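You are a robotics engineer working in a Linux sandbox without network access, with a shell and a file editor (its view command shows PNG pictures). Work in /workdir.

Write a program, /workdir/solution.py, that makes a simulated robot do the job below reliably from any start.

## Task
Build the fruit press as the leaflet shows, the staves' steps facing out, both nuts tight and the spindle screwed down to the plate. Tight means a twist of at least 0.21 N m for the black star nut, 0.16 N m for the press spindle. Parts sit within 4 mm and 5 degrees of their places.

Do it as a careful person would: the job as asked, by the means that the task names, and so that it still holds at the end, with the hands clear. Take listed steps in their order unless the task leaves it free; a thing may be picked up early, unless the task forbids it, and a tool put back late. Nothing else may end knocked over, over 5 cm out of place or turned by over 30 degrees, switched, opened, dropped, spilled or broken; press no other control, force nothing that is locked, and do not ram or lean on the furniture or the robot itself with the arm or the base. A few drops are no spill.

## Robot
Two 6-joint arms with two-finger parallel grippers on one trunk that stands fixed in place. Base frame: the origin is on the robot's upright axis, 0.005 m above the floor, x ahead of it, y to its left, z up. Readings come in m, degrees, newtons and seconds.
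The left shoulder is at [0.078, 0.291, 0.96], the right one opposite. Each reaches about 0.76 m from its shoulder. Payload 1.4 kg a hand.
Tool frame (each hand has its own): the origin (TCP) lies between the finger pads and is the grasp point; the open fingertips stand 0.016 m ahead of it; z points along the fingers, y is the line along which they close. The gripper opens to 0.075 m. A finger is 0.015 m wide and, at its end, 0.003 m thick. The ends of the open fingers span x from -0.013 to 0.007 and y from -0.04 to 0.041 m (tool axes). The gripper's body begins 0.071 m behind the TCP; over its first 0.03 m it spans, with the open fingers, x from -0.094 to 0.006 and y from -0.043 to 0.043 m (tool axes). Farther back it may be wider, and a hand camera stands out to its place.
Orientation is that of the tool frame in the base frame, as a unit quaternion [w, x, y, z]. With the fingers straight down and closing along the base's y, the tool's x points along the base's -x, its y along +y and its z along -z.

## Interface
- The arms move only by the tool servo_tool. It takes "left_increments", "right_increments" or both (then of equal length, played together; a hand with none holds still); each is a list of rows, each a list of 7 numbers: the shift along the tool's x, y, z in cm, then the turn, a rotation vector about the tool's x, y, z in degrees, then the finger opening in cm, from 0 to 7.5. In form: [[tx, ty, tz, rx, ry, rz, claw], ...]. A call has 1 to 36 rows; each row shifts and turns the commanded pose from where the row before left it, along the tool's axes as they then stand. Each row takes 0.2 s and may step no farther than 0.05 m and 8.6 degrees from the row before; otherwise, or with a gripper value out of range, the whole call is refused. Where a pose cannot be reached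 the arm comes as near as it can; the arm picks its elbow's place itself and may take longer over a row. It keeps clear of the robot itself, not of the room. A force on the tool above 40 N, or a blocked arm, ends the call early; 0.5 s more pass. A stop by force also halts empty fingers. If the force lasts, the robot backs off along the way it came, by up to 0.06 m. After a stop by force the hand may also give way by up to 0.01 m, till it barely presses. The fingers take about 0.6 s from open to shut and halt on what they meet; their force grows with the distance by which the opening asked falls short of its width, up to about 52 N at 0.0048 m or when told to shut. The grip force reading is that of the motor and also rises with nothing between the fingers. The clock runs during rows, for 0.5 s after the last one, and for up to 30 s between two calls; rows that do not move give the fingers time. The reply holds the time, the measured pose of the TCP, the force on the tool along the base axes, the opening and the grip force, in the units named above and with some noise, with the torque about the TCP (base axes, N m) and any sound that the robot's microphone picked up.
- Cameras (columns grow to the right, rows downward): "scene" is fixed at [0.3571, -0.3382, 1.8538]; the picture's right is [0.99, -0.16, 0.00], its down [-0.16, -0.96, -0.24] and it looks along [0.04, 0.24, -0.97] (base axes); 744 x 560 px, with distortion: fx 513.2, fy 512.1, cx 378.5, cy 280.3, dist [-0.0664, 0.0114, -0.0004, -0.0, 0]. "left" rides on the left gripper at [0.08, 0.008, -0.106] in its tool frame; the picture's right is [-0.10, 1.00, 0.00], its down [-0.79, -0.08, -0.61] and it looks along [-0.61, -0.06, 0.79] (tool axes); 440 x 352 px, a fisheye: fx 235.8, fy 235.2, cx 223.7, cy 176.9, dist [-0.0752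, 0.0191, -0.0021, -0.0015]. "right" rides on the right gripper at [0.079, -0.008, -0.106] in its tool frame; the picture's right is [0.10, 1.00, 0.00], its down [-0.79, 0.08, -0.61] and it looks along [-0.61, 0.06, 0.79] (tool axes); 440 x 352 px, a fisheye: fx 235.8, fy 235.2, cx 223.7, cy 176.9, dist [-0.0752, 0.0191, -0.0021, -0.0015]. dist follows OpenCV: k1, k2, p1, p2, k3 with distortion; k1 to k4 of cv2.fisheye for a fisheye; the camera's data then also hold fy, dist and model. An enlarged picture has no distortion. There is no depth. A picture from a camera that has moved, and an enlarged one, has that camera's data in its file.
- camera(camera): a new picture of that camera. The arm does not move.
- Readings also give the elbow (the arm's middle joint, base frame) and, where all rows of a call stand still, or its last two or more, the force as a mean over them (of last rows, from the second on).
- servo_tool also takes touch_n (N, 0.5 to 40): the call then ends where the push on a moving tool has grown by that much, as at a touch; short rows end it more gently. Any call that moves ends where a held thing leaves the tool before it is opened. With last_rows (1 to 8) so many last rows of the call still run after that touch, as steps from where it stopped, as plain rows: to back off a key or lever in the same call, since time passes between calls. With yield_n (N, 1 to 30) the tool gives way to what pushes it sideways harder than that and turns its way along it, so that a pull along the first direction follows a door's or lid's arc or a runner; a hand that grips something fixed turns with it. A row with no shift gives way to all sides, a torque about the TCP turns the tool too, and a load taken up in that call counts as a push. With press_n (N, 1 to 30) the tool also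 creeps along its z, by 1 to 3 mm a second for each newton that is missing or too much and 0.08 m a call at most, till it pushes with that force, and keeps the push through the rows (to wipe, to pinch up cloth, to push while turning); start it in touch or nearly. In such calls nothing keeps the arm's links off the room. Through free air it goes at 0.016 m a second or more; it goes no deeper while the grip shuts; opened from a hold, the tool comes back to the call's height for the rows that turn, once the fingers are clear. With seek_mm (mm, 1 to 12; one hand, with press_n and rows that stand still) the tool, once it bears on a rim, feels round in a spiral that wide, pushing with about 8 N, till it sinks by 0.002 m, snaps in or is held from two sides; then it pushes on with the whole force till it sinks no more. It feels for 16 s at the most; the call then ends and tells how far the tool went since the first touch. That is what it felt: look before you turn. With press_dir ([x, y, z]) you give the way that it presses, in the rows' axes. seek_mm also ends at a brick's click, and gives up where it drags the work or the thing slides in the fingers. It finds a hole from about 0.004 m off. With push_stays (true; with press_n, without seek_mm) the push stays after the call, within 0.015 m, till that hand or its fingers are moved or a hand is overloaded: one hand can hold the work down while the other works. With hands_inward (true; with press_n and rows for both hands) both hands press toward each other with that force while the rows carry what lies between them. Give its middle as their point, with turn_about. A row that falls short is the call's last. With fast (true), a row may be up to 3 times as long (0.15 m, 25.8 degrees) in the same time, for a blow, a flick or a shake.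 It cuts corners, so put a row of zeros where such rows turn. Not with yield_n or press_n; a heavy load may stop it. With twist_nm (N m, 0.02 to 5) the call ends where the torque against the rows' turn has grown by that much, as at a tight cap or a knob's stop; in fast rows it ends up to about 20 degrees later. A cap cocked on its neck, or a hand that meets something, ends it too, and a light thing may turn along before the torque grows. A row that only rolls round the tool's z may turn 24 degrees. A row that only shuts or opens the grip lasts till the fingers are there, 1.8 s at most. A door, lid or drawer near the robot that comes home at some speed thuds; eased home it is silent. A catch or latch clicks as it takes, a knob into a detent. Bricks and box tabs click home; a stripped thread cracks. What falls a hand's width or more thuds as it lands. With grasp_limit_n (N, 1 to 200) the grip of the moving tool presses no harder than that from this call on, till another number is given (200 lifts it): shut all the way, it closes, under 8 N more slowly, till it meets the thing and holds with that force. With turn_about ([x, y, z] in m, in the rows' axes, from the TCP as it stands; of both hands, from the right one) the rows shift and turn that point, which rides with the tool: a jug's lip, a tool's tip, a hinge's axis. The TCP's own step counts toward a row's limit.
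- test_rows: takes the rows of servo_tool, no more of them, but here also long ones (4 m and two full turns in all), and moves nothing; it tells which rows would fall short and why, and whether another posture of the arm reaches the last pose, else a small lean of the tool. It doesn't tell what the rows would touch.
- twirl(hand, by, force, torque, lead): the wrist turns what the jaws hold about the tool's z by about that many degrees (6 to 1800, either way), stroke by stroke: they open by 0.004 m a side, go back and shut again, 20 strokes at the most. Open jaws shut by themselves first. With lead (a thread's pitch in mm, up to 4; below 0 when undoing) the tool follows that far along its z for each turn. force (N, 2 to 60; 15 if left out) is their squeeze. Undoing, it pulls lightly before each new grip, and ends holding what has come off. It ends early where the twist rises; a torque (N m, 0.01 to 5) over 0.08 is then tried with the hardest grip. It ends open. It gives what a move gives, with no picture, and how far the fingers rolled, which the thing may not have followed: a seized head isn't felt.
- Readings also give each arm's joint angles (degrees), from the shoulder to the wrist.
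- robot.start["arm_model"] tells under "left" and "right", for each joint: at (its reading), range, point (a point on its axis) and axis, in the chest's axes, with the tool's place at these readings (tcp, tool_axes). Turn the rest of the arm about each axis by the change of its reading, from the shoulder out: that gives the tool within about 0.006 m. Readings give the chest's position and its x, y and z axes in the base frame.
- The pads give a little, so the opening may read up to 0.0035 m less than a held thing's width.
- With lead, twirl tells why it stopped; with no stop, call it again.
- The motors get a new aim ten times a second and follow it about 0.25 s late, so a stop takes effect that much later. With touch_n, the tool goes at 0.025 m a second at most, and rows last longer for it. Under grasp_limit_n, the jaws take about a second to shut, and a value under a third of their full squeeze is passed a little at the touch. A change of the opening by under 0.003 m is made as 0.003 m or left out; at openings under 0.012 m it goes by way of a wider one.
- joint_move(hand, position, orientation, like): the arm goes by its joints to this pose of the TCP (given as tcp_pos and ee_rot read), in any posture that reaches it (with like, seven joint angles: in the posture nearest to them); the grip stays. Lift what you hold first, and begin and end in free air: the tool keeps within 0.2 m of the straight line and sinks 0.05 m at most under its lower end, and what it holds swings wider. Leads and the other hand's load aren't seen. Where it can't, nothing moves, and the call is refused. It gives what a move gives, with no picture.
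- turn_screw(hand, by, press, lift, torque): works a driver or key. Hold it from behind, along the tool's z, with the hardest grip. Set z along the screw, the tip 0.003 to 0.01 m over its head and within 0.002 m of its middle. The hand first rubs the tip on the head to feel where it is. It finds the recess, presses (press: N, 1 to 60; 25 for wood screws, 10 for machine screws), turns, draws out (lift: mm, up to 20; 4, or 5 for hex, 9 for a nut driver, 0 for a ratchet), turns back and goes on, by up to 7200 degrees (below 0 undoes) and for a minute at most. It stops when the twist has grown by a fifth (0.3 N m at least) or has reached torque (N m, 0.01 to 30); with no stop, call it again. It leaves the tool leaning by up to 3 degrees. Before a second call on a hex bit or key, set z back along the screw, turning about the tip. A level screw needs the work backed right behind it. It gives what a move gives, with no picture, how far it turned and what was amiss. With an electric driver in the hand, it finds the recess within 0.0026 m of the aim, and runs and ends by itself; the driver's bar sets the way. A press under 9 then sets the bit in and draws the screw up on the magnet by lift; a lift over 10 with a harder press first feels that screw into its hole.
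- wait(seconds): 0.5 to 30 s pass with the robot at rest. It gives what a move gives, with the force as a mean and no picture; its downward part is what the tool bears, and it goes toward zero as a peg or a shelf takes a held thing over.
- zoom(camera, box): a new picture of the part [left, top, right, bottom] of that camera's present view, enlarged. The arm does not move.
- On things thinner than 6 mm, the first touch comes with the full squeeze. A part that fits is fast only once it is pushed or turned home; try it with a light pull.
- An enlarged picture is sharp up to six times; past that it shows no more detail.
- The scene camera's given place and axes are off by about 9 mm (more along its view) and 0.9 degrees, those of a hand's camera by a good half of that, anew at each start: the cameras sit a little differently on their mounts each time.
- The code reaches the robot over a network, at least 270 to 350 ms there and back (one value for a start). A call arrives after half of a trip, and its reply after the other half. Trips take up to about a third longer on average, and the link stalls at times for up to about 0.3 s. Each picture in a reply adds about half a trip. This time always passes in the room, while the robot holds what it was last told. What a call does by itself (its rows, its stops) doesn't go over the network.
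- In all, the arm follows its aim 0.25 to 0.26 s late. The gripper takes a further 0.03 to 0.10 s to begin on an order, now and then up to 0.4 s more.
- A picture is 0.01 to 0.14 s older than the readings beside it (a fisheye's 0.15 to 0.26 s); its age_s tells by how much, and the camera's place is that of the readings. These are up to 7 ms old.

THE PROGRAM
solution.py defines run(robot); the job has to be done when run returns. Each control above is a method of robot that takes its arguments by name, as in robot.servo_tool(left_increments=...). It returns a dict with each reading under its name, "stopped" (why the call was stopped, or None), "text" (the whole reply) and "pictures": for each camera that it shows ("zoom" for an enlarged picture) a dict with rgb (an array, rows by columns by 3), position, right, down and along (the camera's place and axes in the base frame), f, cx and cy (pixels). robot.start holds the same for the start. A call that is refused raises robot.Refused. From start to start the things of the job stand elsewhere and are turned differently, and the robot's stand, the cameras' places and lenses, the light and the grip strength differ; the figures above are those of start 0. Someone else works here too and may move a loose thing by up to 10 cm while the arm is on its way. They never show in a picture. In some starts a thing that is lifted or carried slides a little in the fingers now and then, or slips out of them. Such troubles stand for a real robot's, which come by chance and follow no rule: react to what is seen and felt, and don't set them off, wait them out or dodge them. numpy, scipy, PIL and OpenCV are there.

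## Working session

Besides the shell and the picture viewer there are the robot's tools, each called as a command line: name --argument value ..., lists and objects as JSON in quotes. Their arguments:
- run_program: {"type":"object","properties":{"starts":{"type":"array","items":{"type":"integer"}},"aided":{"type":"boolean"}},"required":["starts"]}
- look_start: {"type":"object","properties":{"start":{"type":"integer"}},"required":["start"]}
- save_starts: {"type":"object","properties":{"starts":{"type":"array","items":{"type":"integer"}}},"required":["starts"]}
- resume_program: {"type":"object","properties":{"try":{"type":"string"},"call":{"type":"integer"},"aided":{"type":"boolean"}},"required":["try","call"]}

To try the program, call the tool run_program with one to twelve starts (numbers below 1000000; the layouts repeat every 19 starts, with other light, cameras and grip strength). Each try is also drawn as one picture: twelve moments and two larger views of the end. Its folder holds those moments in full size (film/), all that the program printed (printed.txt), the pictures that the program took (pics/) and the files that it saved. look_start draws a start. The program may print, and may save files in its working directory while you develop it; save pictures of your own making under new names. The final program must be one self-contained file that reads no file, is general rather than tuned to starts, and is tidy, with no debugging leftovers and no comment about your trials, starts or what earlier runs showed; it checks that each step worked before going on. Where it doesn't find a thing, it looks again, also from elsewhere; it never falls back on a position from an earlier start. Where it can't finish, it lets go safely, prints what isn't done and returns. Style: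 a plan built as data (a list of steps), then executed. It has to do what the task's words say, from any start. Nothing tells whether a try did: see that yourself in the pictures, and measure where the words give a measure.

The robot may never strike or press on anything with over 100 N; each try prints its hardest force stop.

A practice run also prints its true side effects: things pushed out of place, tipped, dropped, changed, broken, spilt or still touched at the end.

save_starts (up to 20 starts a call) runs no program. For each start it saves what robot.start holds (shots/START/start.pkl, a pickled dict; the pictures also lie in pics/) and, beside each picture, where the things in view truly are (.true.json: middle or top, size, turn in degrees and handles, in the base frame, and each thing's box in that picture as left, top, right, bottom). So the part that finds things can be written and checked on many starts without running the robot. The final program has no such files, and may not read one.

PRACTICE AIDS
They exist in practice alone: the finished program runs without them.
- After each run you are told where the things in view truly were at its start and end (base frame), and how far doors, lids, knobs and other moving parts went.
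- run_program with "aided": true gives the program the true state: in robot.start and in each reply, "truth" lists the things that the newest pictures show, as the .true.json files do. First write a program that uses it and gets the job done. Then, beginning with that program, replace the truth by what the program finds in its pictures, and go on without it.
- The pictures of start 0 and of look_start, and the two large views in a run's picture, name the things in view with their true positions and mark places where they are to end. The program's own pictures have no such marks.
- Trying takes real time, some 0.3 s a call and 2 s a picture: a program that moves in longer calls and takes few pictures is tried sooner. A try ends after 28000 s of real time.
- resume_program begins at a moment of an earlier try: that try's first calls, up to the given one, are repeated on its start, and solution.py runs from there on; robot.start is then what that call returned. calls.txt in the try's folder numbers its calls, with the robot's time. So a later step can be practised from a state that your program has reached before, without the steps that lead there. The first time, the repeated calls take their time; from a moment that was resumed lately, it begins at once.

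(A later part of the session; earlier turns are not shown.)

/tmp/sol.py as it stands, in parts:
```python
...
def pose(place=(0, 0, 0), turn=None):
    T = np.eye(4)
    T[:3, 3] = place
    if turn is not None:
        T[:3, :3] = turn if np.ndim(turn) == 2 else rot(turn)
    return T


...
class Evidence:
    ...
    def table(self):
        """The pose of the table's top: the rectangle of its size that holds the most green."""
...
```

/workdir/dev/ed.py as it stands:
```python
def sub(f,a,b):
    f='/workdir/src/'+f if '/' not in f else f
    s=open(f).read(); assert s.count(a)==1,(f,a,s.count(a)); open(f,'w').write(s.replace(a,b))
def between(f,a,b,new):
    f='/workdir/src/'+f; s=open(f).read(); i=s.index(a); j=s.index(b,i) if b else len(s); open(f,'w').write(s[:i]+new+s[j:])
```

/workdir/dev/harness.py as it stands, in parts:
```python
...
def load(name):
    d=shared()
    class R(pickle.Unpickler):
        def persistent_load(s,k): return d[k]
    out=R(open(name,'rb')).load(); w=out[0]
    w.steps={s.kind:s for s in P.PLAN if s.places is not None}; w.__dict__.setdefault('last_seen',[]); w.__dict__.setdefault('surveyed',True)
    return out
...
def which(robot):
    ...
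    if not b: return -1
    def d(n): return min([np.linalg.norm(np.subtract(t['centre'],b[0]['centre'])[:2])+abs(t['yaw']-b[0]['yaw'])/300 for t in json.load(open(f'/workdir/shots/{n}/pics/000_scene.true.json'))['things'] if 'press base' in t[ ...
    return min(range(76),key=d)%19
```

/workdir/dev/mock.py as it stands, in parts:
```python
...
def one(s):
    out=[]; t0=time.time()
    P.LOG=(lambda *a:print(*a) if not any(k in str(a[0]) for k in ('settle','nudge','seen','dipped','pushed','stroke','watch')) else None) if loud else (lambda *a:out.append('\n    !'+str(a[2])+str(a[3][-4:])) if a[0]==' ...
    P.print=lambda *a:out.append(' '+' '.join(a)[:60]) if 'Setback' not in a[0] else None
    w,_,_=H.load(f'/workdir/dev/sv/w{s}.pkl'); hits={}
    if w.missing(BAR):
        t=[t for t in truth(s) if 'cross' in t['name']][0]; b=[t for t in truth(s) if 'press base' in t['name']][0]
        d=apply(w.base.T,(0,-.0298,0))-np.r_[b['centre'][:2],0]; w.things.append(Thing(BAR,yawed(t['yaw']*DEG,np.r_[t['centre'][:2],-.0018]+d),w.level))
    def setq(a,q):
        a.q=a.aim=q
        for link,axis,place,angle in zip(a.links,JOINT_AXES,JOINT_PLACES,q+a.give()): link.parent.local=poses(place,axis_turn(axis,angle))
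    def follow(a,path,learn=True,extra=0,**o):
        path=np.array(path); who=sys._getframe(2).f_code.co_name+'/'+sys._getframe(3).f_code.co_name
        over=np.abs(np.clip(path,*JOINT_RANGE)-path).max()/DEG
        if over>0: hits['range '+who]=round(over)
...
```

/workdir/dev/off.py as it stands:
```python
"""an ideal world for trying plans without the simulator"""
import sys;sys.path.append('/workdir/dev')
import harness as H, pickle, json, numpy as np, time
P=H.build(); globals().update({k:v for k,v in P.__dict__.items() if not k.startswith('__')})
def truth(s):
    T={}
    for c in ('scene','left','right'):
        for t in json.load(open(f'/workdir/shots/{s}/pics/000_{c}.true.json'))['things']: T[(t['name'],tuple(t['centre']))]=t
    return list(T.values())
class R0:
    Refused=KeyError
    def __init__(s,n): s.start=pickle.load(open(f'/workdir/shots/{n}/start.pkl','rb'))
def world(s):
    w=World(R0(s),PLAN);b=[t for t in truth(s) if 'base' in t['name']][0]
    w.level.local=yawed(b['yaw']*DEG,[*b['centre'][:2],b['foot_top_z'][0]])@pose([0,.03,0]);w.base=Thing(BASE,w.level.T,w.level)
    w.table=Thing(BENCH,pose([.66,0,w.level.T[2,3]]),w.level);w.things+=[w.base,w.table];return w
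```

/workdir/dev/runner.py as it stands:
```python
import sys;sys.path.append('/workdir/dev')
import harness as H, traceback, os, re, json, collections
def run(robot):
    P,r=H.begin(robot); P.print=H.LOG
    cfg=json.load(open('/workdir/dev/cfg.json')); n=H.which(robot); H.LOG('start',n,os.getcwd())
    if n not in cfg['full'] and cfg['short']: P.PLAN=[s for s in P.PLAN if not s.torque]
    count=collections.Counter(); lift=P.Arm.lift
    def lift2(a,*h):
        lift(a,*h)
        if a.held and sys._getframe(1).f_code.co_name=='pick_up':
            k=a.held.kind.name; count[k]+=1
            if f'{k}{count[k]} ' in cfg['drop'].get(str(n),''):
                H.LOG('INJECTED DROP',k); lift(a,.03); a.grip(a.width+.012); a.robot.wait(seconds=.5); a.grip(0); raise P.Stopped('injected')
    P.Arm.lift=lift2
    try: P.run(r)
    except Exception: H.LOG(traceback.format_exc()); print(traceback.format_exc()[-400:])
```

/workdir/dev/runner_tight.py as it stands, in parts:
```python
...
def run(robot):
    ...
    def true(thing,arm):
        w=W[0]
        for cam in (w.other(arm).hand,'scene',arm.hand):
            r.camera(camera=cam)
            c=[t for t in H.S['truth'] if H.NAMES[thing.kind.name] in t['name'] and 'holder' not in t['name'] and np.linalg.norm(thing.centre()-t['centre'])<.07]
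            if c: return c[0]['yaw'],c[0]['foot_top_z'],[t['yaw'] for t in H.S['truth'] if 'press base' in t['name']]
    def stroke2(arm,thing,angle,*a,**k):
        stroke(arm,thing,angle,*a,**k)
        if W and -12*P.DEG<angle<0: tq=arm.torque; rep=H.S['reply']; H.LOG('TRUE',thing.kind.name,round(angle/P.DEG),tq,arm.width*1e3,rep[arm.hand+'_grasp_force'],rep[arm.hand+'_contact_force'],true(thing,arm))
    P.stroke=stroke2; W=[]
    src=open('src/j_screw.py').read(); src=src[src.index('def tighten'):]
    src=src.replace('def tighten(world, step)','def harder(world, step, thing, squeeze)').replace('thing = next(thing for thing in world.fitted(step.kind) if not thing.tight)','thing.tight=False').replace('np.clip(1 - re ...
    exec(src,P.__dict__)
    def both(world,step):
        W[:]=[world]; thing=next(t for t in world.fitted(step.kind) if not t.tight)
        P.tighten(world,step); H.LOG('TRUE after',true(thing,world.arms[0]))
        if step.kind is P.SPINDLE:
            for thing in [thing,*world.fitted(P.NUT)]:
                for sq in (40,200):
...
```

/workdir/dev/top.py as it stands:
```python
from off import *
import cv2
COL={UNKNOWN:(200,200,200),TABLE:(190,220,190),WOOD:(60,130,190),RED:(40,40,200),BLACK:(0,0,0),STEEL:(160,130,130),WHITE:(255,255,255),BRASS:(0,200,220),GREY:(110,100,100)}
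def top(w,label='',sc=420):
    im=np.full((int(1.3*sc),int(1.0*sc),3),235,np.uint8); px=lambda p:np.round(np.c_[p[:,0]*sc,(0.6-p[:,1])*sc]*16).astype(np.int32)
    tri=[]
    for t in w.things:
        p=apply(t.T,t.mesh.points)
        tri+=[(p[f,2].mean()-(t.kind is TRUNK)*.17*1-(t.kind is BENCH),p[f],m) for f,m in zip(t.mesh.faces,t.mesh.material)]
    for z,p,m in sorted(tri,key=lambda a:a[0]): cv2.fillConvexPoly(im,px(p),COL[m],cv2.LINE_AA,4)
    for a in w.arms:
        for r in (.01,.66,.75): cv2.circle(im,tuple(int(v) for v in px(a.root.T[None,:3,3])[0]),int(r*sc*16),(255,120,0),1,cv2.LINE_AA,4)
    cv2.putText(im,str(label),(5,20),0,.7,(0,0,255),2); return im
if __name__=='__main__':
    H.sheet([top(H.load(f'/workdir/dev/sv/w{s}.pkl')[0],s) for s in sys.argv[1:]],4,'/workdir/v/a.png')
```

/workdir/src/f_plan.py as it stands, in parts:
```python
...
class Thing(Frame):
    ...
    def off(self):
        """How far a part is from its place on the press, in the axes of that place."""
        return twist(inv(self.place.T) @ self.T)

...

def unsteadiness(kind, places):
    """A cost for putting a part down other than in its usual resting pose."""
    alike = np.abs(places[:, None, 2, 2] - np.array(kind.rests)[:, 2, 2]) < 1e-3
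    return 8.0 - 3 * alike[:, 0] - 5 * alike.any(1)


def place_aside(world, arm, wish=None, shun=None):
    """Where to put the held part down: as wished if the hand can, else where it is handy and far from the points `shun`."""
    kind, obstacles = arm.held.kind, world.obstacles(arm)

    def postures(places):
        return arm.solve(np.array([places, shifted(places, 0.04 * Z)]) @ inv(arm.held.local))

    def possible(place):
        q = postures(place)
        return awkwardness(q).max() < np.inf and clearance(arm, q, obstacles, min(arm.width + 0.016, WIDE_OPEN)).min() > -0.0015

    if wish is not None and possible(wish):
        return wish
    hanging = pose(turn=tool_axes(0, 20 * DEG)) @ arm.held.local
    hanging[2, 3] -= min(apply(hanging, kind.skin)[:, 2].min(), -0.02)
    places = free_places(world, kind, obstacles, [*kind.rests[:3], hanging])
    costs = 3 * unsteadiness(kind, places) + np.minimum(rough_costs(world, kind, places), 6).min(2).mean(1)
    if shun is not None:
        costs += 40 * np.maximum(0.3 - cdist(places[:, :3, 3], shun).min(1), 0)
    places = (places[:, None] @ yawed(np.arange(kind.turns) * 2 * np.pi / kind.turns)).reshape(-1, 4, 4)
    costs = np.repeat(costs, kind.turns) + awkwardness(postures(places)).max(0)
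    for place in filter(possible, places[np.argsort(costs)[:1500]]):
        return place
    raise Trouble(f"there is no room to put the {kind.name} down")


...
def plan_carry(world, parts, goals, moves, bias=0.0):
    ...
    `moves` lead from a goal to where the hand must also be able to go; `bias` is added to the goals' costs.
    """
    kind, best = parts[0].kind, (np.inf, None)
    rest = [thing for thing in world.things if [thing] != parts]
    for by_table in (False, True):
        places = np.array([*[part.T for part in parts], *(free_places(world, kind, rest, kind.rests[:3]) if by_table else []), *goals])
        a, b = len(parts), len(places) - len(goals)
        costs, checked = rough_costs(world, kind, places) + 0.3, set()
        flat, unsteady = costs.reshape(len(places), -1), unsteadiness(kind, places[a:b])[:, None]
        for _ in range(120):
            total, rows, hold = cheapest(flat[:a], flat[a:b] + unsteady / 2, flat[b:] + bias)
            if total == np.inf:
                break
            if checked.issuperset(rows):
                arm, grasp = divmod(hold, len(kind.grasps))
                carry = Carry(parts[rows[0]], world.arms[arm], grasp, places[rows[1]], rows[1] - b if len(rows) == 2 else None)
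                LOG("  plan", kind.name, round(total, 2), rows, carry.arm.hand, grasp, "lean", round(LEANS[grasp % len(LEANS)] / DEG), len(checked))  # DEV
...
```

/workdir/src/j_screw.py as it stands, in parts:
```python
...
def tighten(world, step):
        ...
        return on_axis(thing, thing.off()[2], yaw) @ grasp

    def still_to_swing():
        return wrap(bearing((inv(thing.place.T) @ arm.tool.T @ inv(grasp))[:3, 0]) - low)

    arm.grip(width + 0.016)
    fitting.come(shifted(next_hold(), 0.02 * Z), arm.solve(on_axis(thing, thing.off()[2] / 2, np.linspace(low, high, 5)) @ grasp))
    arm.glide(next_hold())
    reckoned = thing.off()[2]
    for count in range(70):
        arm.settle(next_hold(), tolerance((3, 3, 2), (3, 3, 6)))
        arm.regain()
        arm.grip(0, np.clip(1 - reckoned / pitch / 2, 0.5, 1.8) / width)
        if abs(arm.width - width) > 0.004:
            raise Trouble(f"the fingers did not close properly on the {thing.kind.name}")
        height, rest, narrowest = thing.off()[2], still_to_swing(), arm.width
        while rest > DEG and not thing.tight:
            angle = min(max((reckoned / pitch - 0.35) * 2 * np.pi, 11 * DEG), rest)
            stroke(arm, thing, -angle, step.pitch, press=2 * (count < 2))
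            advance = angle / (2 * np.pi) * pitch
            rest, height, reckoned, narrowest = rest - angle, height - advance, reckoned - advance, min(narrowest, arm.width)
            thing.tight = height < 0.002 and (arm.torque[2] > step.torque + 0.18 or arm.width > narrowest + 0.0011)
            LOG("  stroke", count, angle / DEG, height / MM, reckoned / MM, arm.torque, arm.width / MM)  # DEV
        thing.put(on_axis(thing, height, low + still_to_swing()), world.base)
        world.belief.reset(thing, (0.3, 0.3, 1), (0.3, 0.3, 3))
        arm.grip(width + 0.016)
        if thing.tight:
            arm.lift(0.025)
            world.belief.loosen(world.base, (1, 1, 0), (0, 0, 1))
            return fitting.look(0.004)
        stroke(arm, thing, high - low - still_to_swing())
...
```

```bash
cd /workdir; for s in 14 9; do echo == $s; grep "TRUE\|!!\|TROUBLE\|Traceback\|Error" runs/033_start$s/log.txt | sed 's/  */ /g; s/TRUE //' | python -c "
import sys
L=sys.stdin.read().splitlines()
idx=[i for i,l in enumerate(L) if 'after' in l]
keep=set()
for i in idx[:3]: keep|=set(range(i-8,i+1))
keep|=set(range(idx[2],len(L)))
for i,l in enumerate(L):
    if i in keep or '!!' in l: print(l[l.index(']')+2:][:130])
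"; done
```

```text
== 14
nut -11 [ 0.1 -0.17 0.01] 26.9 30.1 [-2.9, -1.1, 0.5] (172.0, [0.933, 0.949], [-89.0])
nut -11 [0.01 0.02 0.07] 26.9 30.1 [-2.2, -1.1, 0.2] (161.0, [0.933, 0.949], [-89.0])
nut -11 [ 0.09 -0.13 0.15] 26.9 30.1 [-2.0, -0.8, -0.1] (150.0, [0.933, 0.949], [-89.0])
nut -11 [ 0.13 -0.04 0.19] 26.9 30.1 [-0.7, -1.3, 1.0] (140.0, [0.933, 0.949], [-89.0])
nut -11 [-0.04 -0.04 0.28] 26.9 30.2 [1.3, -0.1, 0.3] (132.0, [0.933, 0.949], [-89.0])
nut -2 [0.19 0.12 0.28] 27.0 30.4 [-0.2, -1.1, 0.1] (131.0, [0.933, 0.949], [-89.0])
nut -11 [0.02 0.03 0.31] 28.2 35.7 [-0.8, -1.0, 0.2] (128.0, [0.933, 0.949], [-89.0])
nut -11 [-0.03 -0.11 0.16] 29.0 34.9 [-1.0, -0.3, 0.0] (127.0, [0.933, 0.949], [-89.0])
after (127.0, [0.933, 0.949], [-89.0])
nut -11 [ 0.04 -0.05 -0.03] 27.0 26.0 [-1.1, 0.6, 1.3] (-92.0, [0.933, 0.949], [-89.0])
nut -11 [-0.01 0.04 -0.01] 27.0 25.9 [-0.8, 1.4, -0.9] (-103.0, [0.933, 0.949], [-89.0])
nut -11 [-0.02 0.07 0.03] 27.0 25.5 [-1.2, 0.8, -0.6] (-114.0, [0.933, 0.949], [-89.0])
nut -11 [0.07 0.14 0.1 ] 27.0 26.5 [-6.4, 0.3, 0.4] (-125.0, [0.933, 0.949], [-89.0])
nut -11 [0.06 0.28 0.14] 27.0 26.3 [-4.1, -0.6, 0.0] (-134.0, [0.933, 0.949], [-89.0])
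nut -2 [0.08 0.12 0.17] 27.2 27.0 [-3.8, 1.0, 0.3] (-135.0, [0.933, 0.949], [-89.0])
nut -11 [-0.21 -0.03 0.25] 28.3 35.1 [0.2, -1.1, -0.7] (-137.0, [0.933, 0.949], [-89.0])
nut -11 [ 0.04 -0.01 0.4 ] 29.0 34.0 [3.0, -3.6, 0.4] (-139.0, [0.933, 0.949], [-89.0])
after (-140.0, [0.933, 0.949], [-89.0])
spindle -11 [-0.03 -0.14 0.03] 40.5 17.7 [2.4, -0.3, 0.7] (-15.0, [0.912, 0.986], [-89.0])
spindle -11 [-0.02 0.07 0.04] 40.5 18.0 [-0.4, -1.3, -0.5] (-27.0, [0.912, 0.986], [-89.0])
spindle -11 [ 0.03 -0.02 0.11] 40.5 18.5 [0.6, -1.3, 0.7] (-37.0, [0.911, 0.986], [-89.0])
spindle -11 [0.02 0.02 0.19] 40.5 17.8 [-0.2, -0.1, 0.9] (-48.0, [0.911, 0.985], [-89.0])
spindle -11 [ 0.1 -0.04 0.22] 40.6 18.3 [-3.3, -2.0, -0.5] (-58.0, [0.911, 0.985], [-89.0])
spindle -11 [ 0.06 -0.03 0.23] 40.8 19.6 [-2.9, -1.9, -1.2] (-59.0, [0.911, 0.985], [-89.0])
spindle -11 [0.01 0.03 0.21] 40.6 19.2 [2.6, 1.7, 1.0] (-59.0, [0.911, 0.985], [-89.0])
spindle -3 [0. 0.1 0.35] 40.8 19.7 [-2.7, -1.3, -0.8] (-59.0, [0.911, 0.985], [-89.0])
after (-59.0, [0.911, 0.985], [-89.0])
spindle -11 [-0.01 -0.2 0.17] 40.5 31.4 [0.5, 0.1, -1.6] (-59.0, [0.911, 0.985], [-89.0])
spindle -11 [ 0.03 -0.04 0.39] 40.6 32.2 [3.0, -0.8, 0.0] (-59.0, [0.911, 0.985], [-89.0])
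spindle -11 [-0.03 0.04 0.21] 40.3 31.5 [2.3, -0.9, 0.6] (-59.0, [0.911, 0.985], [-89.0])
spindle -11 [0.07 0.03 0.38] 40.6 33.3 [0.8, -0.5, 0.1] (-59.0, [0.911, 0.985], [-89.0])
spindle -11 [-0.02 0.11 0.38] 40.3 31.5 [-0.6, -2.8, 0.6] (-59.0, [0.911, 0.985], [-89.0])
spindle -11 [0.03 0.12 0.43] 40.6 33.1 [0.4, -1.4, 1.5] (-59.0, [0.911, 0.985], [-89.0])
spindle -11 [0.02 0.17 0.44] 40.6 32.0 [-0.9, -0.9, 1.6] (-59.0, [0.911, 0.985], [-89.0])
spindle -11 [0.11 0.15 0.46] 40.6 32.0 [-0.7, -0.9, 1.2] (-59.0, [0.911, 0.985], [-89.0])
spindle -6 [0.18 0.07 0.45] 40.6 32.0 [-2.4, -2.2, 1.2] (-59.0, [0.911, 0.985], [-89.0])
spindle -11 [-0.06 0.06 0.21] 40.5 31.4 [-0.4, -0.6, -0.1] (-59.0, [0.911, 0.985], [-89.0])
spindle -11 [-0.01 0.09 0.43] 40.6 32.0 [-0.9, -1.2, 0.4] (-59.0, [0.911, 0.985], [-89.0])
spindle -11 [-0.06 0.16 0.33] 40.3 31.3 [1.2, -0.4, 2.4] (-59.0, [0.911, 0.985], [-89.0])
spindle -11 [0.04 0.12 0.35] 40.6 32.2 [-2.0, -0.9, 1.8] (-59.0, [0.911, 0.985], [-89.0])
spindle -11 [0.09 0.18 0.39] 40.6 32.0 [1.8, 0.9, 3.1] (-59.0, [0.911, 0.985], [-89.0])
after harder 40 (-59.0, [0.911, 0.985], [-89.0])
spindle -11 [ 0.01 -0.13 0.4 ] 40.5 54.1 [-0.4, -0.4, -1.4] (-59.0, [0.911, 0.985], [-89.0])
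spindle -11 [ 0.01 -0.08 0.69] 40.3 53.7 [2.6, -1.6, -0.3] (-59.0, [0.911, 0.985], [-89.0])
spindle -11 [ 0. -0.04 0.39] 40.3 54.2 [2.8, -0.4, 0.9] (-59.0, [0.911, 0.985], [-89.0])
spindle -11 [0.01 0.04 0.6 ] 40.3 53.9 [3.2, -2.7, 1.0] (-59.0, [0.911, 0.985], [-89.0])
spindle -11 [-0.03 0.21 0.42] 40.3 54.0 [3.4, -0.5, 0.6] (-59.0, [0.911, 0.985], [-89.0])
spindle -11 [0.08 0.22 0.69] 40.3 54.3 [-2.3, -3.6, 0.8] (-59.0, [0.911, 0.985], [-89.0])
spindle -11 [0.09 0.15 0.35] 40.3 54.1 [0.1, -0.9, 0.3] (-59.0, [0.911, 0.985], [-89.0])
spindle -11 [0.14 0.18 0.84] 40.3 53.8 [-4.3, -4.7, 1.1] (-59.0, [0.911, 0.985], [-89.0])
spindle -9 [0.07 0.16 0.36] 40.5 54.0 [-3.7, -4.2, 0.0] (-59.0, [0.911, 0.985], [-89.0])
spindle -11 [-0.03 -0.15 0.42] 40.5 54.0 [3.6, 0.1, -0.9] (-59.0, [0.911, 0.985], [-89.0])
spindle -11 [0. 0.14 0.7 ] 40.3 53.9 [-0.7, -2.4, 1.9] (-59.0, [0.911, 0.985], [-89.0])
spindle -11 [0.02 0.15 0.46] 40.5 53.8 [-1.2, -2.2, -0.7] (-59.0, [0.911, 0.985], [-89.0])
spindle -11 [0.16 0.15 0.71] 40.3 53.5 [1.4, -1.0, 1.9] (-59.0, [0.911, 0.985], [-89.0])
spindle -11 [0.04 0.19 0.48] 40.5 54.4 [1.0, 0.7, 1.8] (-59.0, [0.911, 0.985], [-89.0])
spindle -6 [0.33 0.12 0.63] 40.3 53.9 [-3.4, -1.4, 0.9] (-59.0, [0.911, 0.985], [-89.0])
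after harder 200 (-59.0, [0.911, 0.985], [-89.0])
nut -11 [-0.19 -0.1 0.01] 28.8 32.7 [0.8, -0.3, 1.0] (128.0, [0.933, 0.949], [-89.0])
nut -11 [-0.02 -0.06 -0.03] 27.8 31.3 [0.5, 0.0, 0.0] (128.0, [0.933, 0.949], [-89.0])
nut -11 [-0.15 0.06 0.33] 27.4 29.8 [1.7, -0.1, 0.3] (128.0, [0.933, 0.949], [-89.0])
nut -11 [ 0.17 -0.05 0.29] 28.5 34.8 [3.9, -0.7, 1.0] (128.0, [0.933, 0.949], [-89.0])
nut -11 [0.02 0.08 0.17] 29.0 33.1 [-1.2, -0.5, -0.1] (127.0, [0.933, 0.949], [-89.0])
after harder 40 (127.0, [0.933, 0.949], [-89.0])
nut -11 [ 0. -0.07 0.07] 28.5 53.7 [-1.8, -0.2, 0.3] (127.0, [0.933, 0.949], [-89.0])
nut -11 [-0.26 -0.23 -0.12] 27.4 54.1 [-1.4, 0.0, 0.6] (127.0, [0.933, 0.949], [-89.0])
nut -11 [ 0.07 -0.03 0.38] 26.9 53.9 [-3.8, -1.0, 0.1] (123.0, [0.933, 0.949], [-89.0])
nut -11 [ 0.24 -0.07 0.62] 27.0 54.4 [-2.2, -2.9, 0.1] (115.0, [0.933, 0.949], [-89.0])
nut -11 [ 0.32 -0.06 0.59] 27.2 53.7 [-1.1, -2.4, -1.8] (108.0, [0.933, 0.949], [-89.0])
nut -11 [0.1 0.15 0.45] 28.2 53.9 [0.6, -1.4, 1.6] (107.0, [0.933, 0.949], [-89.0])
nut -7 [0.18 0.08 0.45] 28.6 54.1 [2.5, 0.8, 2.2] (107.0, [0.933, 0.949], [-89.0])
after harder 200 (107.0, [0.933, 0.949], [-89.0])
nut -11 [-0.1 0.02 0.05] 28.6 30.6 [-0.4, -1.0, 0.5] (-139.0, [0.933, 0.949], [-89.0])
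nut -11 [-0.13 0.01 -0.03] 27.2 27.8 [3.4, -1.2, 0.7] (-139.0, [0.933, 0.949], [-89.0])
nut -11 [0.03 0.24 0.27] 27.7 31.4 [0.6, -1.3, 0.8] (-140.0, [0.933, 0.949], [-89.0])
nut -11 [0.01 0.12 0.27] 28.6 36.6 [-1.7, -0.6, -0.3] (-140.0, [0.933, 0.949], [-89.0])
nut -11 [0.09 0.15 0.2 ] 28.8 32.4 [8.6, -3.8, 1.1] (-141.0, [0.933, 0.949], [-89.0])
after harder 40 (-141.0, [0.933, 0.949], [-89.0])
nut -11 [ 0.05 -0.1 0.1 ] 27.5 53.8 [-4.0, 0.5, 1.4] (-141.0, [0.933, 0.949], [-89.0])
nut -11 [-0.05 0.31 0.39] 26.9 53.6 [0.5, -1.4, 1.2] (-143.0, [0.933, 0.949], [-89.0])
nut -11 [0.17 0.2 0.54] 27.0 53.3 [-3.1, -0.4, 1.1] (-150.0, [0.933, 0.949], [-89.0])
nut -11 [0.04 0.28 0.36] 28.2 54.1 [-3.4, 0.2, 0.5] (-151.0, [0.933, 0.949], [-89.0])
nut -11 [0.05 0.21 0.32] 28.8 54.0 [0.1, -1.3, 0.7] (-151.0, [0.933, 0.949], [-89.0])
after harder 200 (-151.0, [0.933, 0.949], [-89.0])
== 9
nut -11 [-0.03 0.01 0.02] 27.3 29.8 [-3.2, -0.7, 0.0] (-19.0, [0.929, 0.945], [-93.0])
nut -11 [0.03 0.16 0. ] 27.3 29.3 [-0.8, 0.5, 0.2] (-30.0, [0.929, 0.945], [-93.0])
nut -11 [0.1 0.02 0.03] 27.0 29.1 [-1.8, -0.2, -0.5] (-41.0, [0.929, 0.945], [-93.0])
nut -11 [-0.11 -0.1 0.08] 27.0 28.8 [2.8, -0.5, 1.2] (-51.0, [0.929, 0.945], [-93.0])
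nut -11 [0. 0.05 0.17] 27.0 28.3 [-0.4, 0.0, -0.1] (-60.0, [0.929, 0.945], [-93.0])
nut -11 [ 0.07 -0.09 0.31] 27.0 28.9 [-5.2, -2.1, -0.4] (-67.0, [0.929, 0.945], [-93.0])
nut -11 [ 0.19 -0.02 0.33] 28.1 33.7 [3.1, 0.3, 0.7] (-70.0, [0.929, 0.945], [-93.0])
nut -11 [ 0.2 -0.11 0.26] 28.9 33.9 [-1.2, -2.4, -0.4] (-71.0, [0.929, 0.945], [-93.0])
after (-71.0, [0.929, 0.945], [-93.0])
nut -11 [-0.03 0.03 -0.01] 27.0 24.5 [-0.9, 0.6, 0.4] (-32.0, [0.929, 0.945], [-93.0])
nut -11 [-0.09 0.13 0. ] 27.0 24.8 [3.9, -0.9, 0.5] (-43.0, [0.929, 0.945], [-93.0])
nut -3 [0.01 0.13 0.01] 27.0 25.1 [-4.5, 0.1, -0.4] (-46.0, [0.929, 0.945], [-93.0])
nut -11 [ 0.01 -0.07 0.03] 27.0 30.2 [-1.3, 0.4, -0.3] (-57.0, [0.929, 0.945], [-93.0])
nut -11 [-0.03 0.03 0.04] 27.0 29.4 [-0.8, -0.6, -1.2] (-68.0, [0.929, 0.945], [-93.0])
nut -11 [0.01 0.04 0.08] 27.0 29.6 [0.9, -0.6, -1.1] (-79.0, [0.929, 0.945], [-93.0])
nut -11 [-0.07 0.01 0.14] 27.0 29.2 [2.6, -0.1, 1.0] (-89.0, [0.929, 0.945], [-93.0])
nut -11 [-0.07 0.07 0.47] 27.0 30.0 [-2.9, -0.4, -0.4] (-97.0, [0.929, 0.945], [-93.0])
after (-97.0, [0.929, 0.945], [-93.0])
spindle -11 [-0.04 0.09 -0.03] 40.5 14.3 [2.7, 2.6, 0.3] None
spindle -6 [ 0.07 -0.04 0.06] 40.8 14.8 [-0.5, 0.0, 0.1] None
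spindle -11 [ 0.01 -0.07 0.05] 40.5 17.5 [0.5, -0.1, -0.1] None
spindle -11 [ 0. -0.02 0. ] 40.5 17.5 [-1.2, 0.3, -0.4] None
spindle -11 [-0.01 -0.06 0. ] 40.5 17.5 [2.4, 0.9, 1.3] None
spindle -11 [-0.01 0.03 0.09] 40.5 17.4 [3.8, 0.8, 1.6] None
spindle -11 [0.07 0.11 0.3 ] 40.5 17.4 [1.1, -0.3, 1.5] None
spindle -11 [0.08 0.06 0.4 ] 40.8 18.2 [0.1, -1.7, -0.5] None
after None
spindle -11 [-0.04 -0.07 0.47] 40.8 35.5 [-2.3, -1.8, 0.0] None
spindle -11 [-0.12 -0.08 0.29] 40.5 35.3 [1.5, 0.1, 0.4] None
spindle -11 [-0.01 0.21 0.5 ] 40.5 34.7 [6.0, 0.6, 2.2] None
spindle -11 [0.12 0.14 0.34] 40.5 36.1 [-0.1, 0.6, 0.6] None
spindle -11 [0.14 0.17 0.52] 40.5 35.7 [-2.8, -2.5, 0.0] None
spindle -11 [0.25 0.11 0.42] 40.5 34.5 [-3.2, -2.6, 1.8] None
spindle -4 [0.29 0.12 0.59] 40.5 35.5 [-0.8, -2.3, 0.2] None
spindle -11 [ 0. -0.06 0.41] 40.8 36.2 [-0.7, -1.2, 0.4] None
spindle -11 [0.1 0.13 0.89] 40.8 35.6 [1.4, -2.0, 2.2] None
spindle -11 [0.01 0.11 0.29] 40.5 34.9 [-0.4, -0.4, 0.0] None
spindle -11 [0.03 0.13 0.51] 40.5 34.2 [-1.6, -2.6, 1.6] None
spindle -11 [0.09 0.21 0.37] 40.5 34.8 [5.6, 1.4, 2.5] None
spindle -5 [0.3 0.11 0.53] 40.5 34.6 [-3.9, -3.5, 0.3] None
after harder 40 None
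spindle -11 [ 0.01 -0.09 0.36] 40.8 51.9 [-4.7, -3.3, 0.5] None
spindle -11 [0.03 0.11 0.8 ] 40.5 51.9 [-0.2, -3.3, 0.9] None
spindle -11 [0.14 0.06 0.68] 40.5 51.9 [5.3, 0.3, 0.5] None
spindle -11 [0.1 0.01 0.37] 39.7 48.1 [-2.2, -2.4, -0.6] None
spindle -11 [ 0.16 -0.01 0.63] 39.4 46.6 [2.5, -1.3, -0.8] None
spindle -5 [ 0.08 -0.03 0.32] 38.9 45.7 [1.7, -0.7, 0.1] None
spindle -11 [0. 0.02 0.7 ] 40.8 51.8 [1.0, -2.3, 0.6] None
spindle -11 [-0.05 -0.02 0.75] 40.8 52.4 [0.8, -1.6, -1.0] None
spindle -11 [0.11 0.09 0.62] 40.5 52.3 [2.4, -0.2, -0.3] None
spindle -11 [0.07 0.08 0.45] 39.7 52.1 [-0.2, -2.8, -0.1] None
spindle -11 [ 0.46 -0.03 1.06] 39.4 51.8 [1.7, -4.0, 0.2] None
spindle -4 [ 0.04 -0.06 0.46] 39.4 52.9 [4.3, -0.1, 0.3] None
after harder 200 None
nut -11 [-0.05 0.02 0.07] 28.6 34.2 [0.5, -0.3, 1.3] (-70.0, [0.929, 0.945], [-93.0])
nut -11 [-0.07 0.04 -0.06] 27.3 39.1 [1.4, 0.3, 2.3] (-70.0, [0.929, 0.945], [-93.0])
nut -11 [ 0.09 -0.01 0.33] 27.0 38.6 [1.8, -0.7, 0.8] (-75.0, [0.929, 0.945], [-93.0])
nut -11 [-0.01 0.1 0.51] 27.8 42.4 [-3.4, -1.9, 0.6] (-78.0, [0.929, 0.945], [-93.0])
nut -11 [-0.01 0.05 0.37] 28.9 47.6 [5.1, 1.9, 1.8] (-78.0, [0.929, 0.945], [-93.0])
after harder 40 (-78.0, [0.929, 0.945], [-93.0])
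nut -11 [0.02 0.12 0.35] 28.6 51.4 [0.1, -0.6, 2.0] (-78.0, [0.929, 0.945], [-93.0])
nut -11 [0.02 0.08 0.21] 28.6 52.1 [-3.1, -0.7, 0.1] (-79.0, [0.929, 0.945], [-93.0])
nut -11 [-0.12 0.09 -0.11] 27.3 52.6 [-0.7, 0.3, -0.5] (-79.0, [0.929, 0.945], [-93.0])
nut -11 [ 0.1 -0.1 0.45] 27.0 51.6 [-0.6, -1.1, 1.0] (-82.0, [0.929, 0.945], [-93.0])
nut -11 [0.12 0.16 0.37] 27.0 52.2 [2.4, -0.9, 1.2] (-90.0, [0.929, 0.945], [-93.0])
nut -5 [0.02 0.11 0.48] 27.3 51.8 [-9.9, -5.2, -0.2] (-91.0, [0.929, 0.945], [-93.0])
nut -11 [0.02 0.3 0.94] 27.0 51.6 [0.0, -2.9, 2.0] (-95.0, [0.929, 0.945], [-93.0])
nut -11 [-0.03 0.19 0.63] 27.8 51.6 [-4.4, -3.9, 0.6] (-97.0, [0.929, 0.945], [-93.0])
nut -11 [0.16 0.1 0.45] 28.6 52.2 [0.8, -1.4, 0.1] (-98.0, [0.929, 0.945], [-93.0])
after harder 200 (-98.0, [0.929, 0.945], [-93.0])
nut -11 [-0.1 0.08 0.37] 27.0 36.8 [1.4, -2.4, 1.3] (-105.0, [0.929, 0.945], [-93.0])
nut -11 [-0.14 0.15 0.38] 27.5 39.0 [-1.2, 0.0, 0.0] (-110.0, [0.929, 0.945], [-93.0])
nut -11 [-0.03 0.19 0.41] 28.6 44.4 [4.5, -3.9, 2.1] (-111.0, [0.929, 0.945], [-93.0])
after harder 40 (-111.0, [0.929, 0.945], [-93.0])
nut -11 [0.09 0.03 0.28] 28.9 52.4 [2.0, -2.3, 0.7] (-111.0, [0.929, 0.945], [-93.0])
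nut -11 [0.21 0.04 0.1 ] 28.4 52.8 [1.1, -1.3, 0.7] (-111.0, [0.929, 0.945], [-93.0])
nut -11 [0.27 0.12 0.16] 27.0 52.3 [-0.6, -1.7, 2.0] (-111.0, [0.929, 0.945], [-93.0])
nut -11 [0.17 0.14 0.45] 27.0 52.3 [3.9, -3.4, 2.8] (-116.0, [0.929, 0.945], [-93.0])
nut -11 [ 0.13 -0.01 0.55] 27.3 52.5 [0.4, -2.3, 0.7] (-122.0, [0.929, 0.945], [-93.0])
nut -5 [ 0.12 -0.23 0.63] 27.5 51.5 [-11.6, 1.8, 0.0] (-123.0, [0.929, 0.945], [-93.0])
nut -11 [0.05 0.21 0.5 ] 27.5 51.8 [-3.2, 0.0, 0.3] (-123.0, [0.929, 0.945], [-93.0])
nut -11 [0.06 0.12 0.45] 28.6 51.8 [1.0, -2.6, -0.5] (-123.0, [0.929, 0.945], [-93.0])
after harder 200 (-123.0, [0.929, 0.945], [-93.0])
```

```bash
cd /workdir && python - <<'EOF'
import sys; sys.path.append('dev')
from ed import *
sub('j_screw.py','np.clip(1 - reckoned / pitch / 2, 0.5, 1.8) / width','np.clip(2 - reckoned / pitch, 0.5, 1.45) / width')
sub('j_screw.py','    reckoned = thing.off()[2]\n','    reckoned, strained = thing.off()[2], 0\n')
sub('j_screw.py','''            thing.tight = height < 0.002 and (arm.torque[2] > step.torque + 0.18 or arm.width > narrowest + 0.0011)
''','''            if height < 0.002:
                strained += arm.torque[2] > step.torque + 0.18
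                thing.tight = strained > 2 or arm.width > narrowest + 0.0011
''')
sub('f_plan.py','''def unsteadiness(kind, places):
    """A cost for putting a part down other than in its usual resting pose."""
    alike = np.abs(places[:, None, 2, 2] - np.array(kind.rests)[:, 2, 2]) < 1e-3
    return 8.0 - 3 * alike[:, 0] - 5 * alike.any(1)
''','''def unsteadiness(world, kind, places):
    """A cost for putting a part down near the table's edge, or other than in its usual resting pose."""
    alike = np.abs(places[:, None, 2, 2] - np.array(kind.rests)[:, 2, 2]) < 1e-3
    inward = (inv(world.table.T) @ places)[:, 0, 3] + 0.36
    return 8.0 - 3 * alike[:, 0] - 5 * alike.any(1) + 8 * np.maximum(0.13 - inward, 0)
''')
sub('f_plan.py','3 * unsteadiness(kind, places)','3 * unsteadiness(world, kind, places)')
sub('f_plan.py','unsteadiness(kind, places[a:b])','unsteadiness(world, kind, places[a:b])')
import json
for l in range(19):
    o=[]
    for n in range(l,76,19):
        b=[t for t in json.load(open(f'shots/{n}/pics/000_scene.true.json'))['things'] if 'press base' in t['name']]
        o.append(f"{n:2d}: "+(f"{b[0]['centre'][0]:.2f} {b[0]['centre'][1]:+.2f} {b[0]['yaw']:4.0f}" if b else '?'))
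    print(' | '.join(o))
EOF
cat dev/mock.py | head -80
```

```text
 0: 0.56 -0.04  -84 | 19: 0.66 -0.03  -84 | 38: 0.60 +0.02  -84 | 57: 0.71 -0.07  -84
 1: 0.65 -0.10  -85 | 20: 0.55 -0.05  -85 | 39: 0.55 -0.05  -85 | 58: 0.55 -0.05  -85
 2: 0.55 -0.05  -89 | 21: 0.65 -0.04  -89 | 40: 0.55 -0.05  -89 | 59: 0.55 -0.05  -89
 3: 0.59 -0.20  -98 | 22: 0.59 -0.20  -98 | 41: 0.59 -0.20  -98 | 60: 0.59 -0.20  -98
 4: 0.56 -0.09  -95 | 23: 0.61 -0.15  -95 | 42: 0.56 -0.09  -95 | 61: 0.56 -0.09  -95
 5: 0.68 +0.03  -91 | 24: 0.62 -0.01  -91 | 43: 0.62 -0.01  -91 | 62: 0.62 -0.01  -91
 6: 0.48 -0.34 -130 | 25: 0.62 -0.40  -85 | 44: 0.67 -0.35  -85 | 63: 0.48 -0.41 -130
 7: 0.56 -0.15 -128 | 26: 0.56 -0.08 -128 | 45: 0.56 -0.15 -128 | 64: 0.59 +0.05  -83
 8: 0.56 -0.17  -51 | 27: 0.56 -0.17  -51 | 46: 0.56 -0.17  -51 | 65: 0.56 -0.17  -51
 9: 0.58 -0.07  -93 | 28: 0.58 -0.07  -93 | 47: 0.58 -0.07  -93 | 66: 0.63 -0.12  -93
10: 0.60 -0.11  -83 | 29: 0.60 -0.11  -83 | 48: 0.60 -0.11  -83 | 67: 0.60 -0.11  -83
11: 0.60 -0.15  -96 | 30: 0.60 -0.15  -96 | 49: 0.66 -0.11  -96 | 68: 0.60 -0.15  -96
12: 0.53 -0.19 -127 | 31: 0.48 -0.41 -127 | 50: 0.48 -0.48 -127 | 69: 0.57 +0.09  -82
13: 0.69 +0.08  -73 | 32: 0.69 +0.08  -73 | 51: 0.69 +0.08  -73 | 70: 0.69 +0.08  -73
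14: 0.62 -0.07  -89 | 33: 0.62 -0.07  -89 | 52: 0.62 -0.07  -89 | 71: 0.62 -0.07  -89
15: 0.52 -0.11 -124 | 34: 0.52 -0.11 -124 | 53: 0.68 -0.09  -79 | 72: 0.52 -0.11 -124
16: 0.61 -0.14 -100 | 35: 0.57 -0.08 -100 | 54: 0.66 -0.19 -100 | 73: 0.57 -0.08 -100
17: 0.56 -0.13 -101 | 36: 0.56 -0.13 -101 | 55: 0.56 -0.13 -101 | 74: 0.56 -0.13 -101
18: 0.59 -0.10  -94 | 37: 0.64 -0.16  -94 | 56: 0.59 -0.10  -94 | 75: 0.59 -0.10  -94
"""dry run with an ideal arm and no cameras"""
from off import *
from multiprocessing import Pool
import traceback,os
from top import top
loud='-v' in sys.argv
def one(s):
    out=[]; t0=time.time()
    P.LOG=(lambda *a:print(*a) if not any(k in str(a[0]) for k in ('settle','nudge','seen','dipped','pushed','stroke','watch')) else None) if loud else (lambda *a:out.append('\n    !'+str(a[2])+str(a[3][-4:])) if a[0]=='TROUBLE' else None)
    P.print=lambda *a:out.append(' '+' '.join(a)[:60]) if 'Setback' not in a[0] else None
    w,_,_=H.load(f'/workdir/dev/sv/w{s}.pkl'); hits={}
    if w.missing(BAR):
        t=[t for t in truth(s) if 'cross' in t['name']][0]; b=[t for t in truth(s) if 'press base' in t['name']][0]
        d=apply(w.base.T,(0,-.0298,0))-np.r_[b['centre'][:2],0]; w.things.append(Thing(BAR,yawed(t['yaw']*DEG,np.r_[t['centre'][:2],-.0018]+d),w.level))
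    def setq(a,q):
        a.q=a.aim=q
        for link,axis,place,angle in zip(a.links,JOINT_AXES,JOINT_PLACES,q+a.give()): link.parent.local=poses(place,axis_turn(axis,angle))
    def follow(a,path,learn=True,extra=0,**o):
        path=np.array(path); who=sys._getframe(2).f_code.co_name+'/'+sys._getframe(3).f_code.co_name
        over=np.abs(np.clip(path,*JOINT_RANGE)-path).max()/DEG
        if over>0: hits['range '+who]=round(over)
        path=np.clip(path,*JOINT_RANGE)
        for t in w.obstacles(a)+[Shadow(w.other(a),.02)]:
            c=clearance(a,path[::2],[t]).min()
            if c<-.003 and not(getattr(t,'kind',0) is BENCH and c>-.008): k=who+' '+getattr(getattr(t,'kind',0),'name','arm'); hits[k]=min(hits.get(k,0),round(c*1e3))
        setq(a,path[-1]); a.torque=np.zeros(3)
        if who.startswith('tighten') and sys._getframe(2).f_locals.get('height',1)<0: a.torque=np.ones(3)
    def grip(a,opening,squeeze=200):
        a.opening=float(np.clip(opening,0,WIDE_OPEN))
        if a.held: return
        a.width=a.opening
        if opening==0:
            for t in w.things:
                if len(t.kind.grasps):
                    o=inv(a.tool.T)@t.T@t.kind.grasps; m=norm(o[:,:3,3],axis=1)+.015*norm(o[:,:3,:3]-np.eye(3),axis=(1,2))
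                    if m.min()<.005: a.width=t.kind.widths[(m+(t.kind.costs>=PASSING)+.01*(t.kind is STAVE and t.T[2,2]>.9 and t.kind.costs[m.argmin()]>=PASSING)*(t.kind.widths>.03)).argmin()]; out.append('' if t.parent is w.base else f' {t.kind.name[:3]}{a.hand[0].upper()}'+('(%.1f)'%t.kind.costs[m.argmin()])*bool(t.kind.costs[m.argmin()]>.6))
    Arm.follow=follow; Arm.grip=grip; Arm.regain=Arm.relax=lambda a:None; Arm.nudge=lambda a,c:setq(a,np.clip(a.q+c,*JOINT_RANGE))
    World.look=lambda *a,**k:.8; World.turned_round=lambda *a:False; World.review=lambda w:None
    for name in ('drag','pull_base'):
        f=P.__dict__.setdefault('_'+name,P.__dict__[name]); P.__dict__[name]=lambda *a,f=f,name=name:(out.append(' <'+name+'>'),f(*a))[1]
    ims=[]
    if '-p' in sys.argv:
        g=P.see; P.see=lambda w,e,t,*a:(sys._getframe(1).f_code.co_name!='reach_for' and t.kind is not STAVE or sys._getframe(1).f_code.co_name=='drag') and ims.append(top(w,f'{s} {t.kind.name}',300)) and 0
    if '-t' in sys.argv:
        def halt(w,t=None,*a): H.dump((w,t,0),f'/workdir/dev/sv/t{s}.pkl'); raise ValueError
        P.__dict__[os.environ.get('HALT','free_hands')]=halt
    P.World0=World; World.__qualname__='World0'; P.World=lambda *a:w; P.World.park=World.park
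    try: P.run(R0(s))
    except ValueError as e: out.append(traceback.format_exc()[-700:] if e.args else ' HALT')
    except Exception: out.append(traceback.format_exc()[-700:])
    if ims: H.sheet(ims[-10:],5,f'/workdir/v/m{s}.png')
    return f'{s:2d}'+''.join(x for k,x in enumerate(out) if x[:1]!='\n' or x not in out[:k])+f' {time.time()-t0:.0f}s\n      '+str({k:v for k,v in hits.items() if not k.startswith(('drag/','tighten/run nut','pull_base/','slide_in/run base','lower/insert base','work_down/lower base'))or 'range' in k})
args=[int(a) for a in sys.argv[1:] if a[0]!='-'] or range(19)
for o in Pool(2,maxtasksperchild=1).imap(one,args,1): print(o,flush=True)
```

```bash
cd /workdir && echo '{"short":false,"full":[],"drop":{}}' > dev/cfg.json && python dev/build.py /tmp/sol.py | tail -1 && (cd dev && timeout 500 python mock.py 2 14 2>&1 | cut -c1-400) && cp dev/runner.py solution.py
```

```text
/tmp/sol.py 2587 lines; longest 150
 2 cupR staL staL staR staL staL staL staL staR staL staL blaL steR steR plaL croL(2.4) nutL nutR spiR The press is built. 50s
      {'work_down/start_thread crossbar': -3, 'start_thread/run crossbar': -6}
14 cupR staR staL staL staR staL staL staR staL staL staL blaL blaR steR steR plaR croR(2.4) nutR nutL spiR The press is built. 46s
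      {'lift/pick_up rack': -11, 'lift/pick_up spindle holder': -15, 'work_down/start_thread crossbar': -3, 'start_thread/run crossbar': -5}
```

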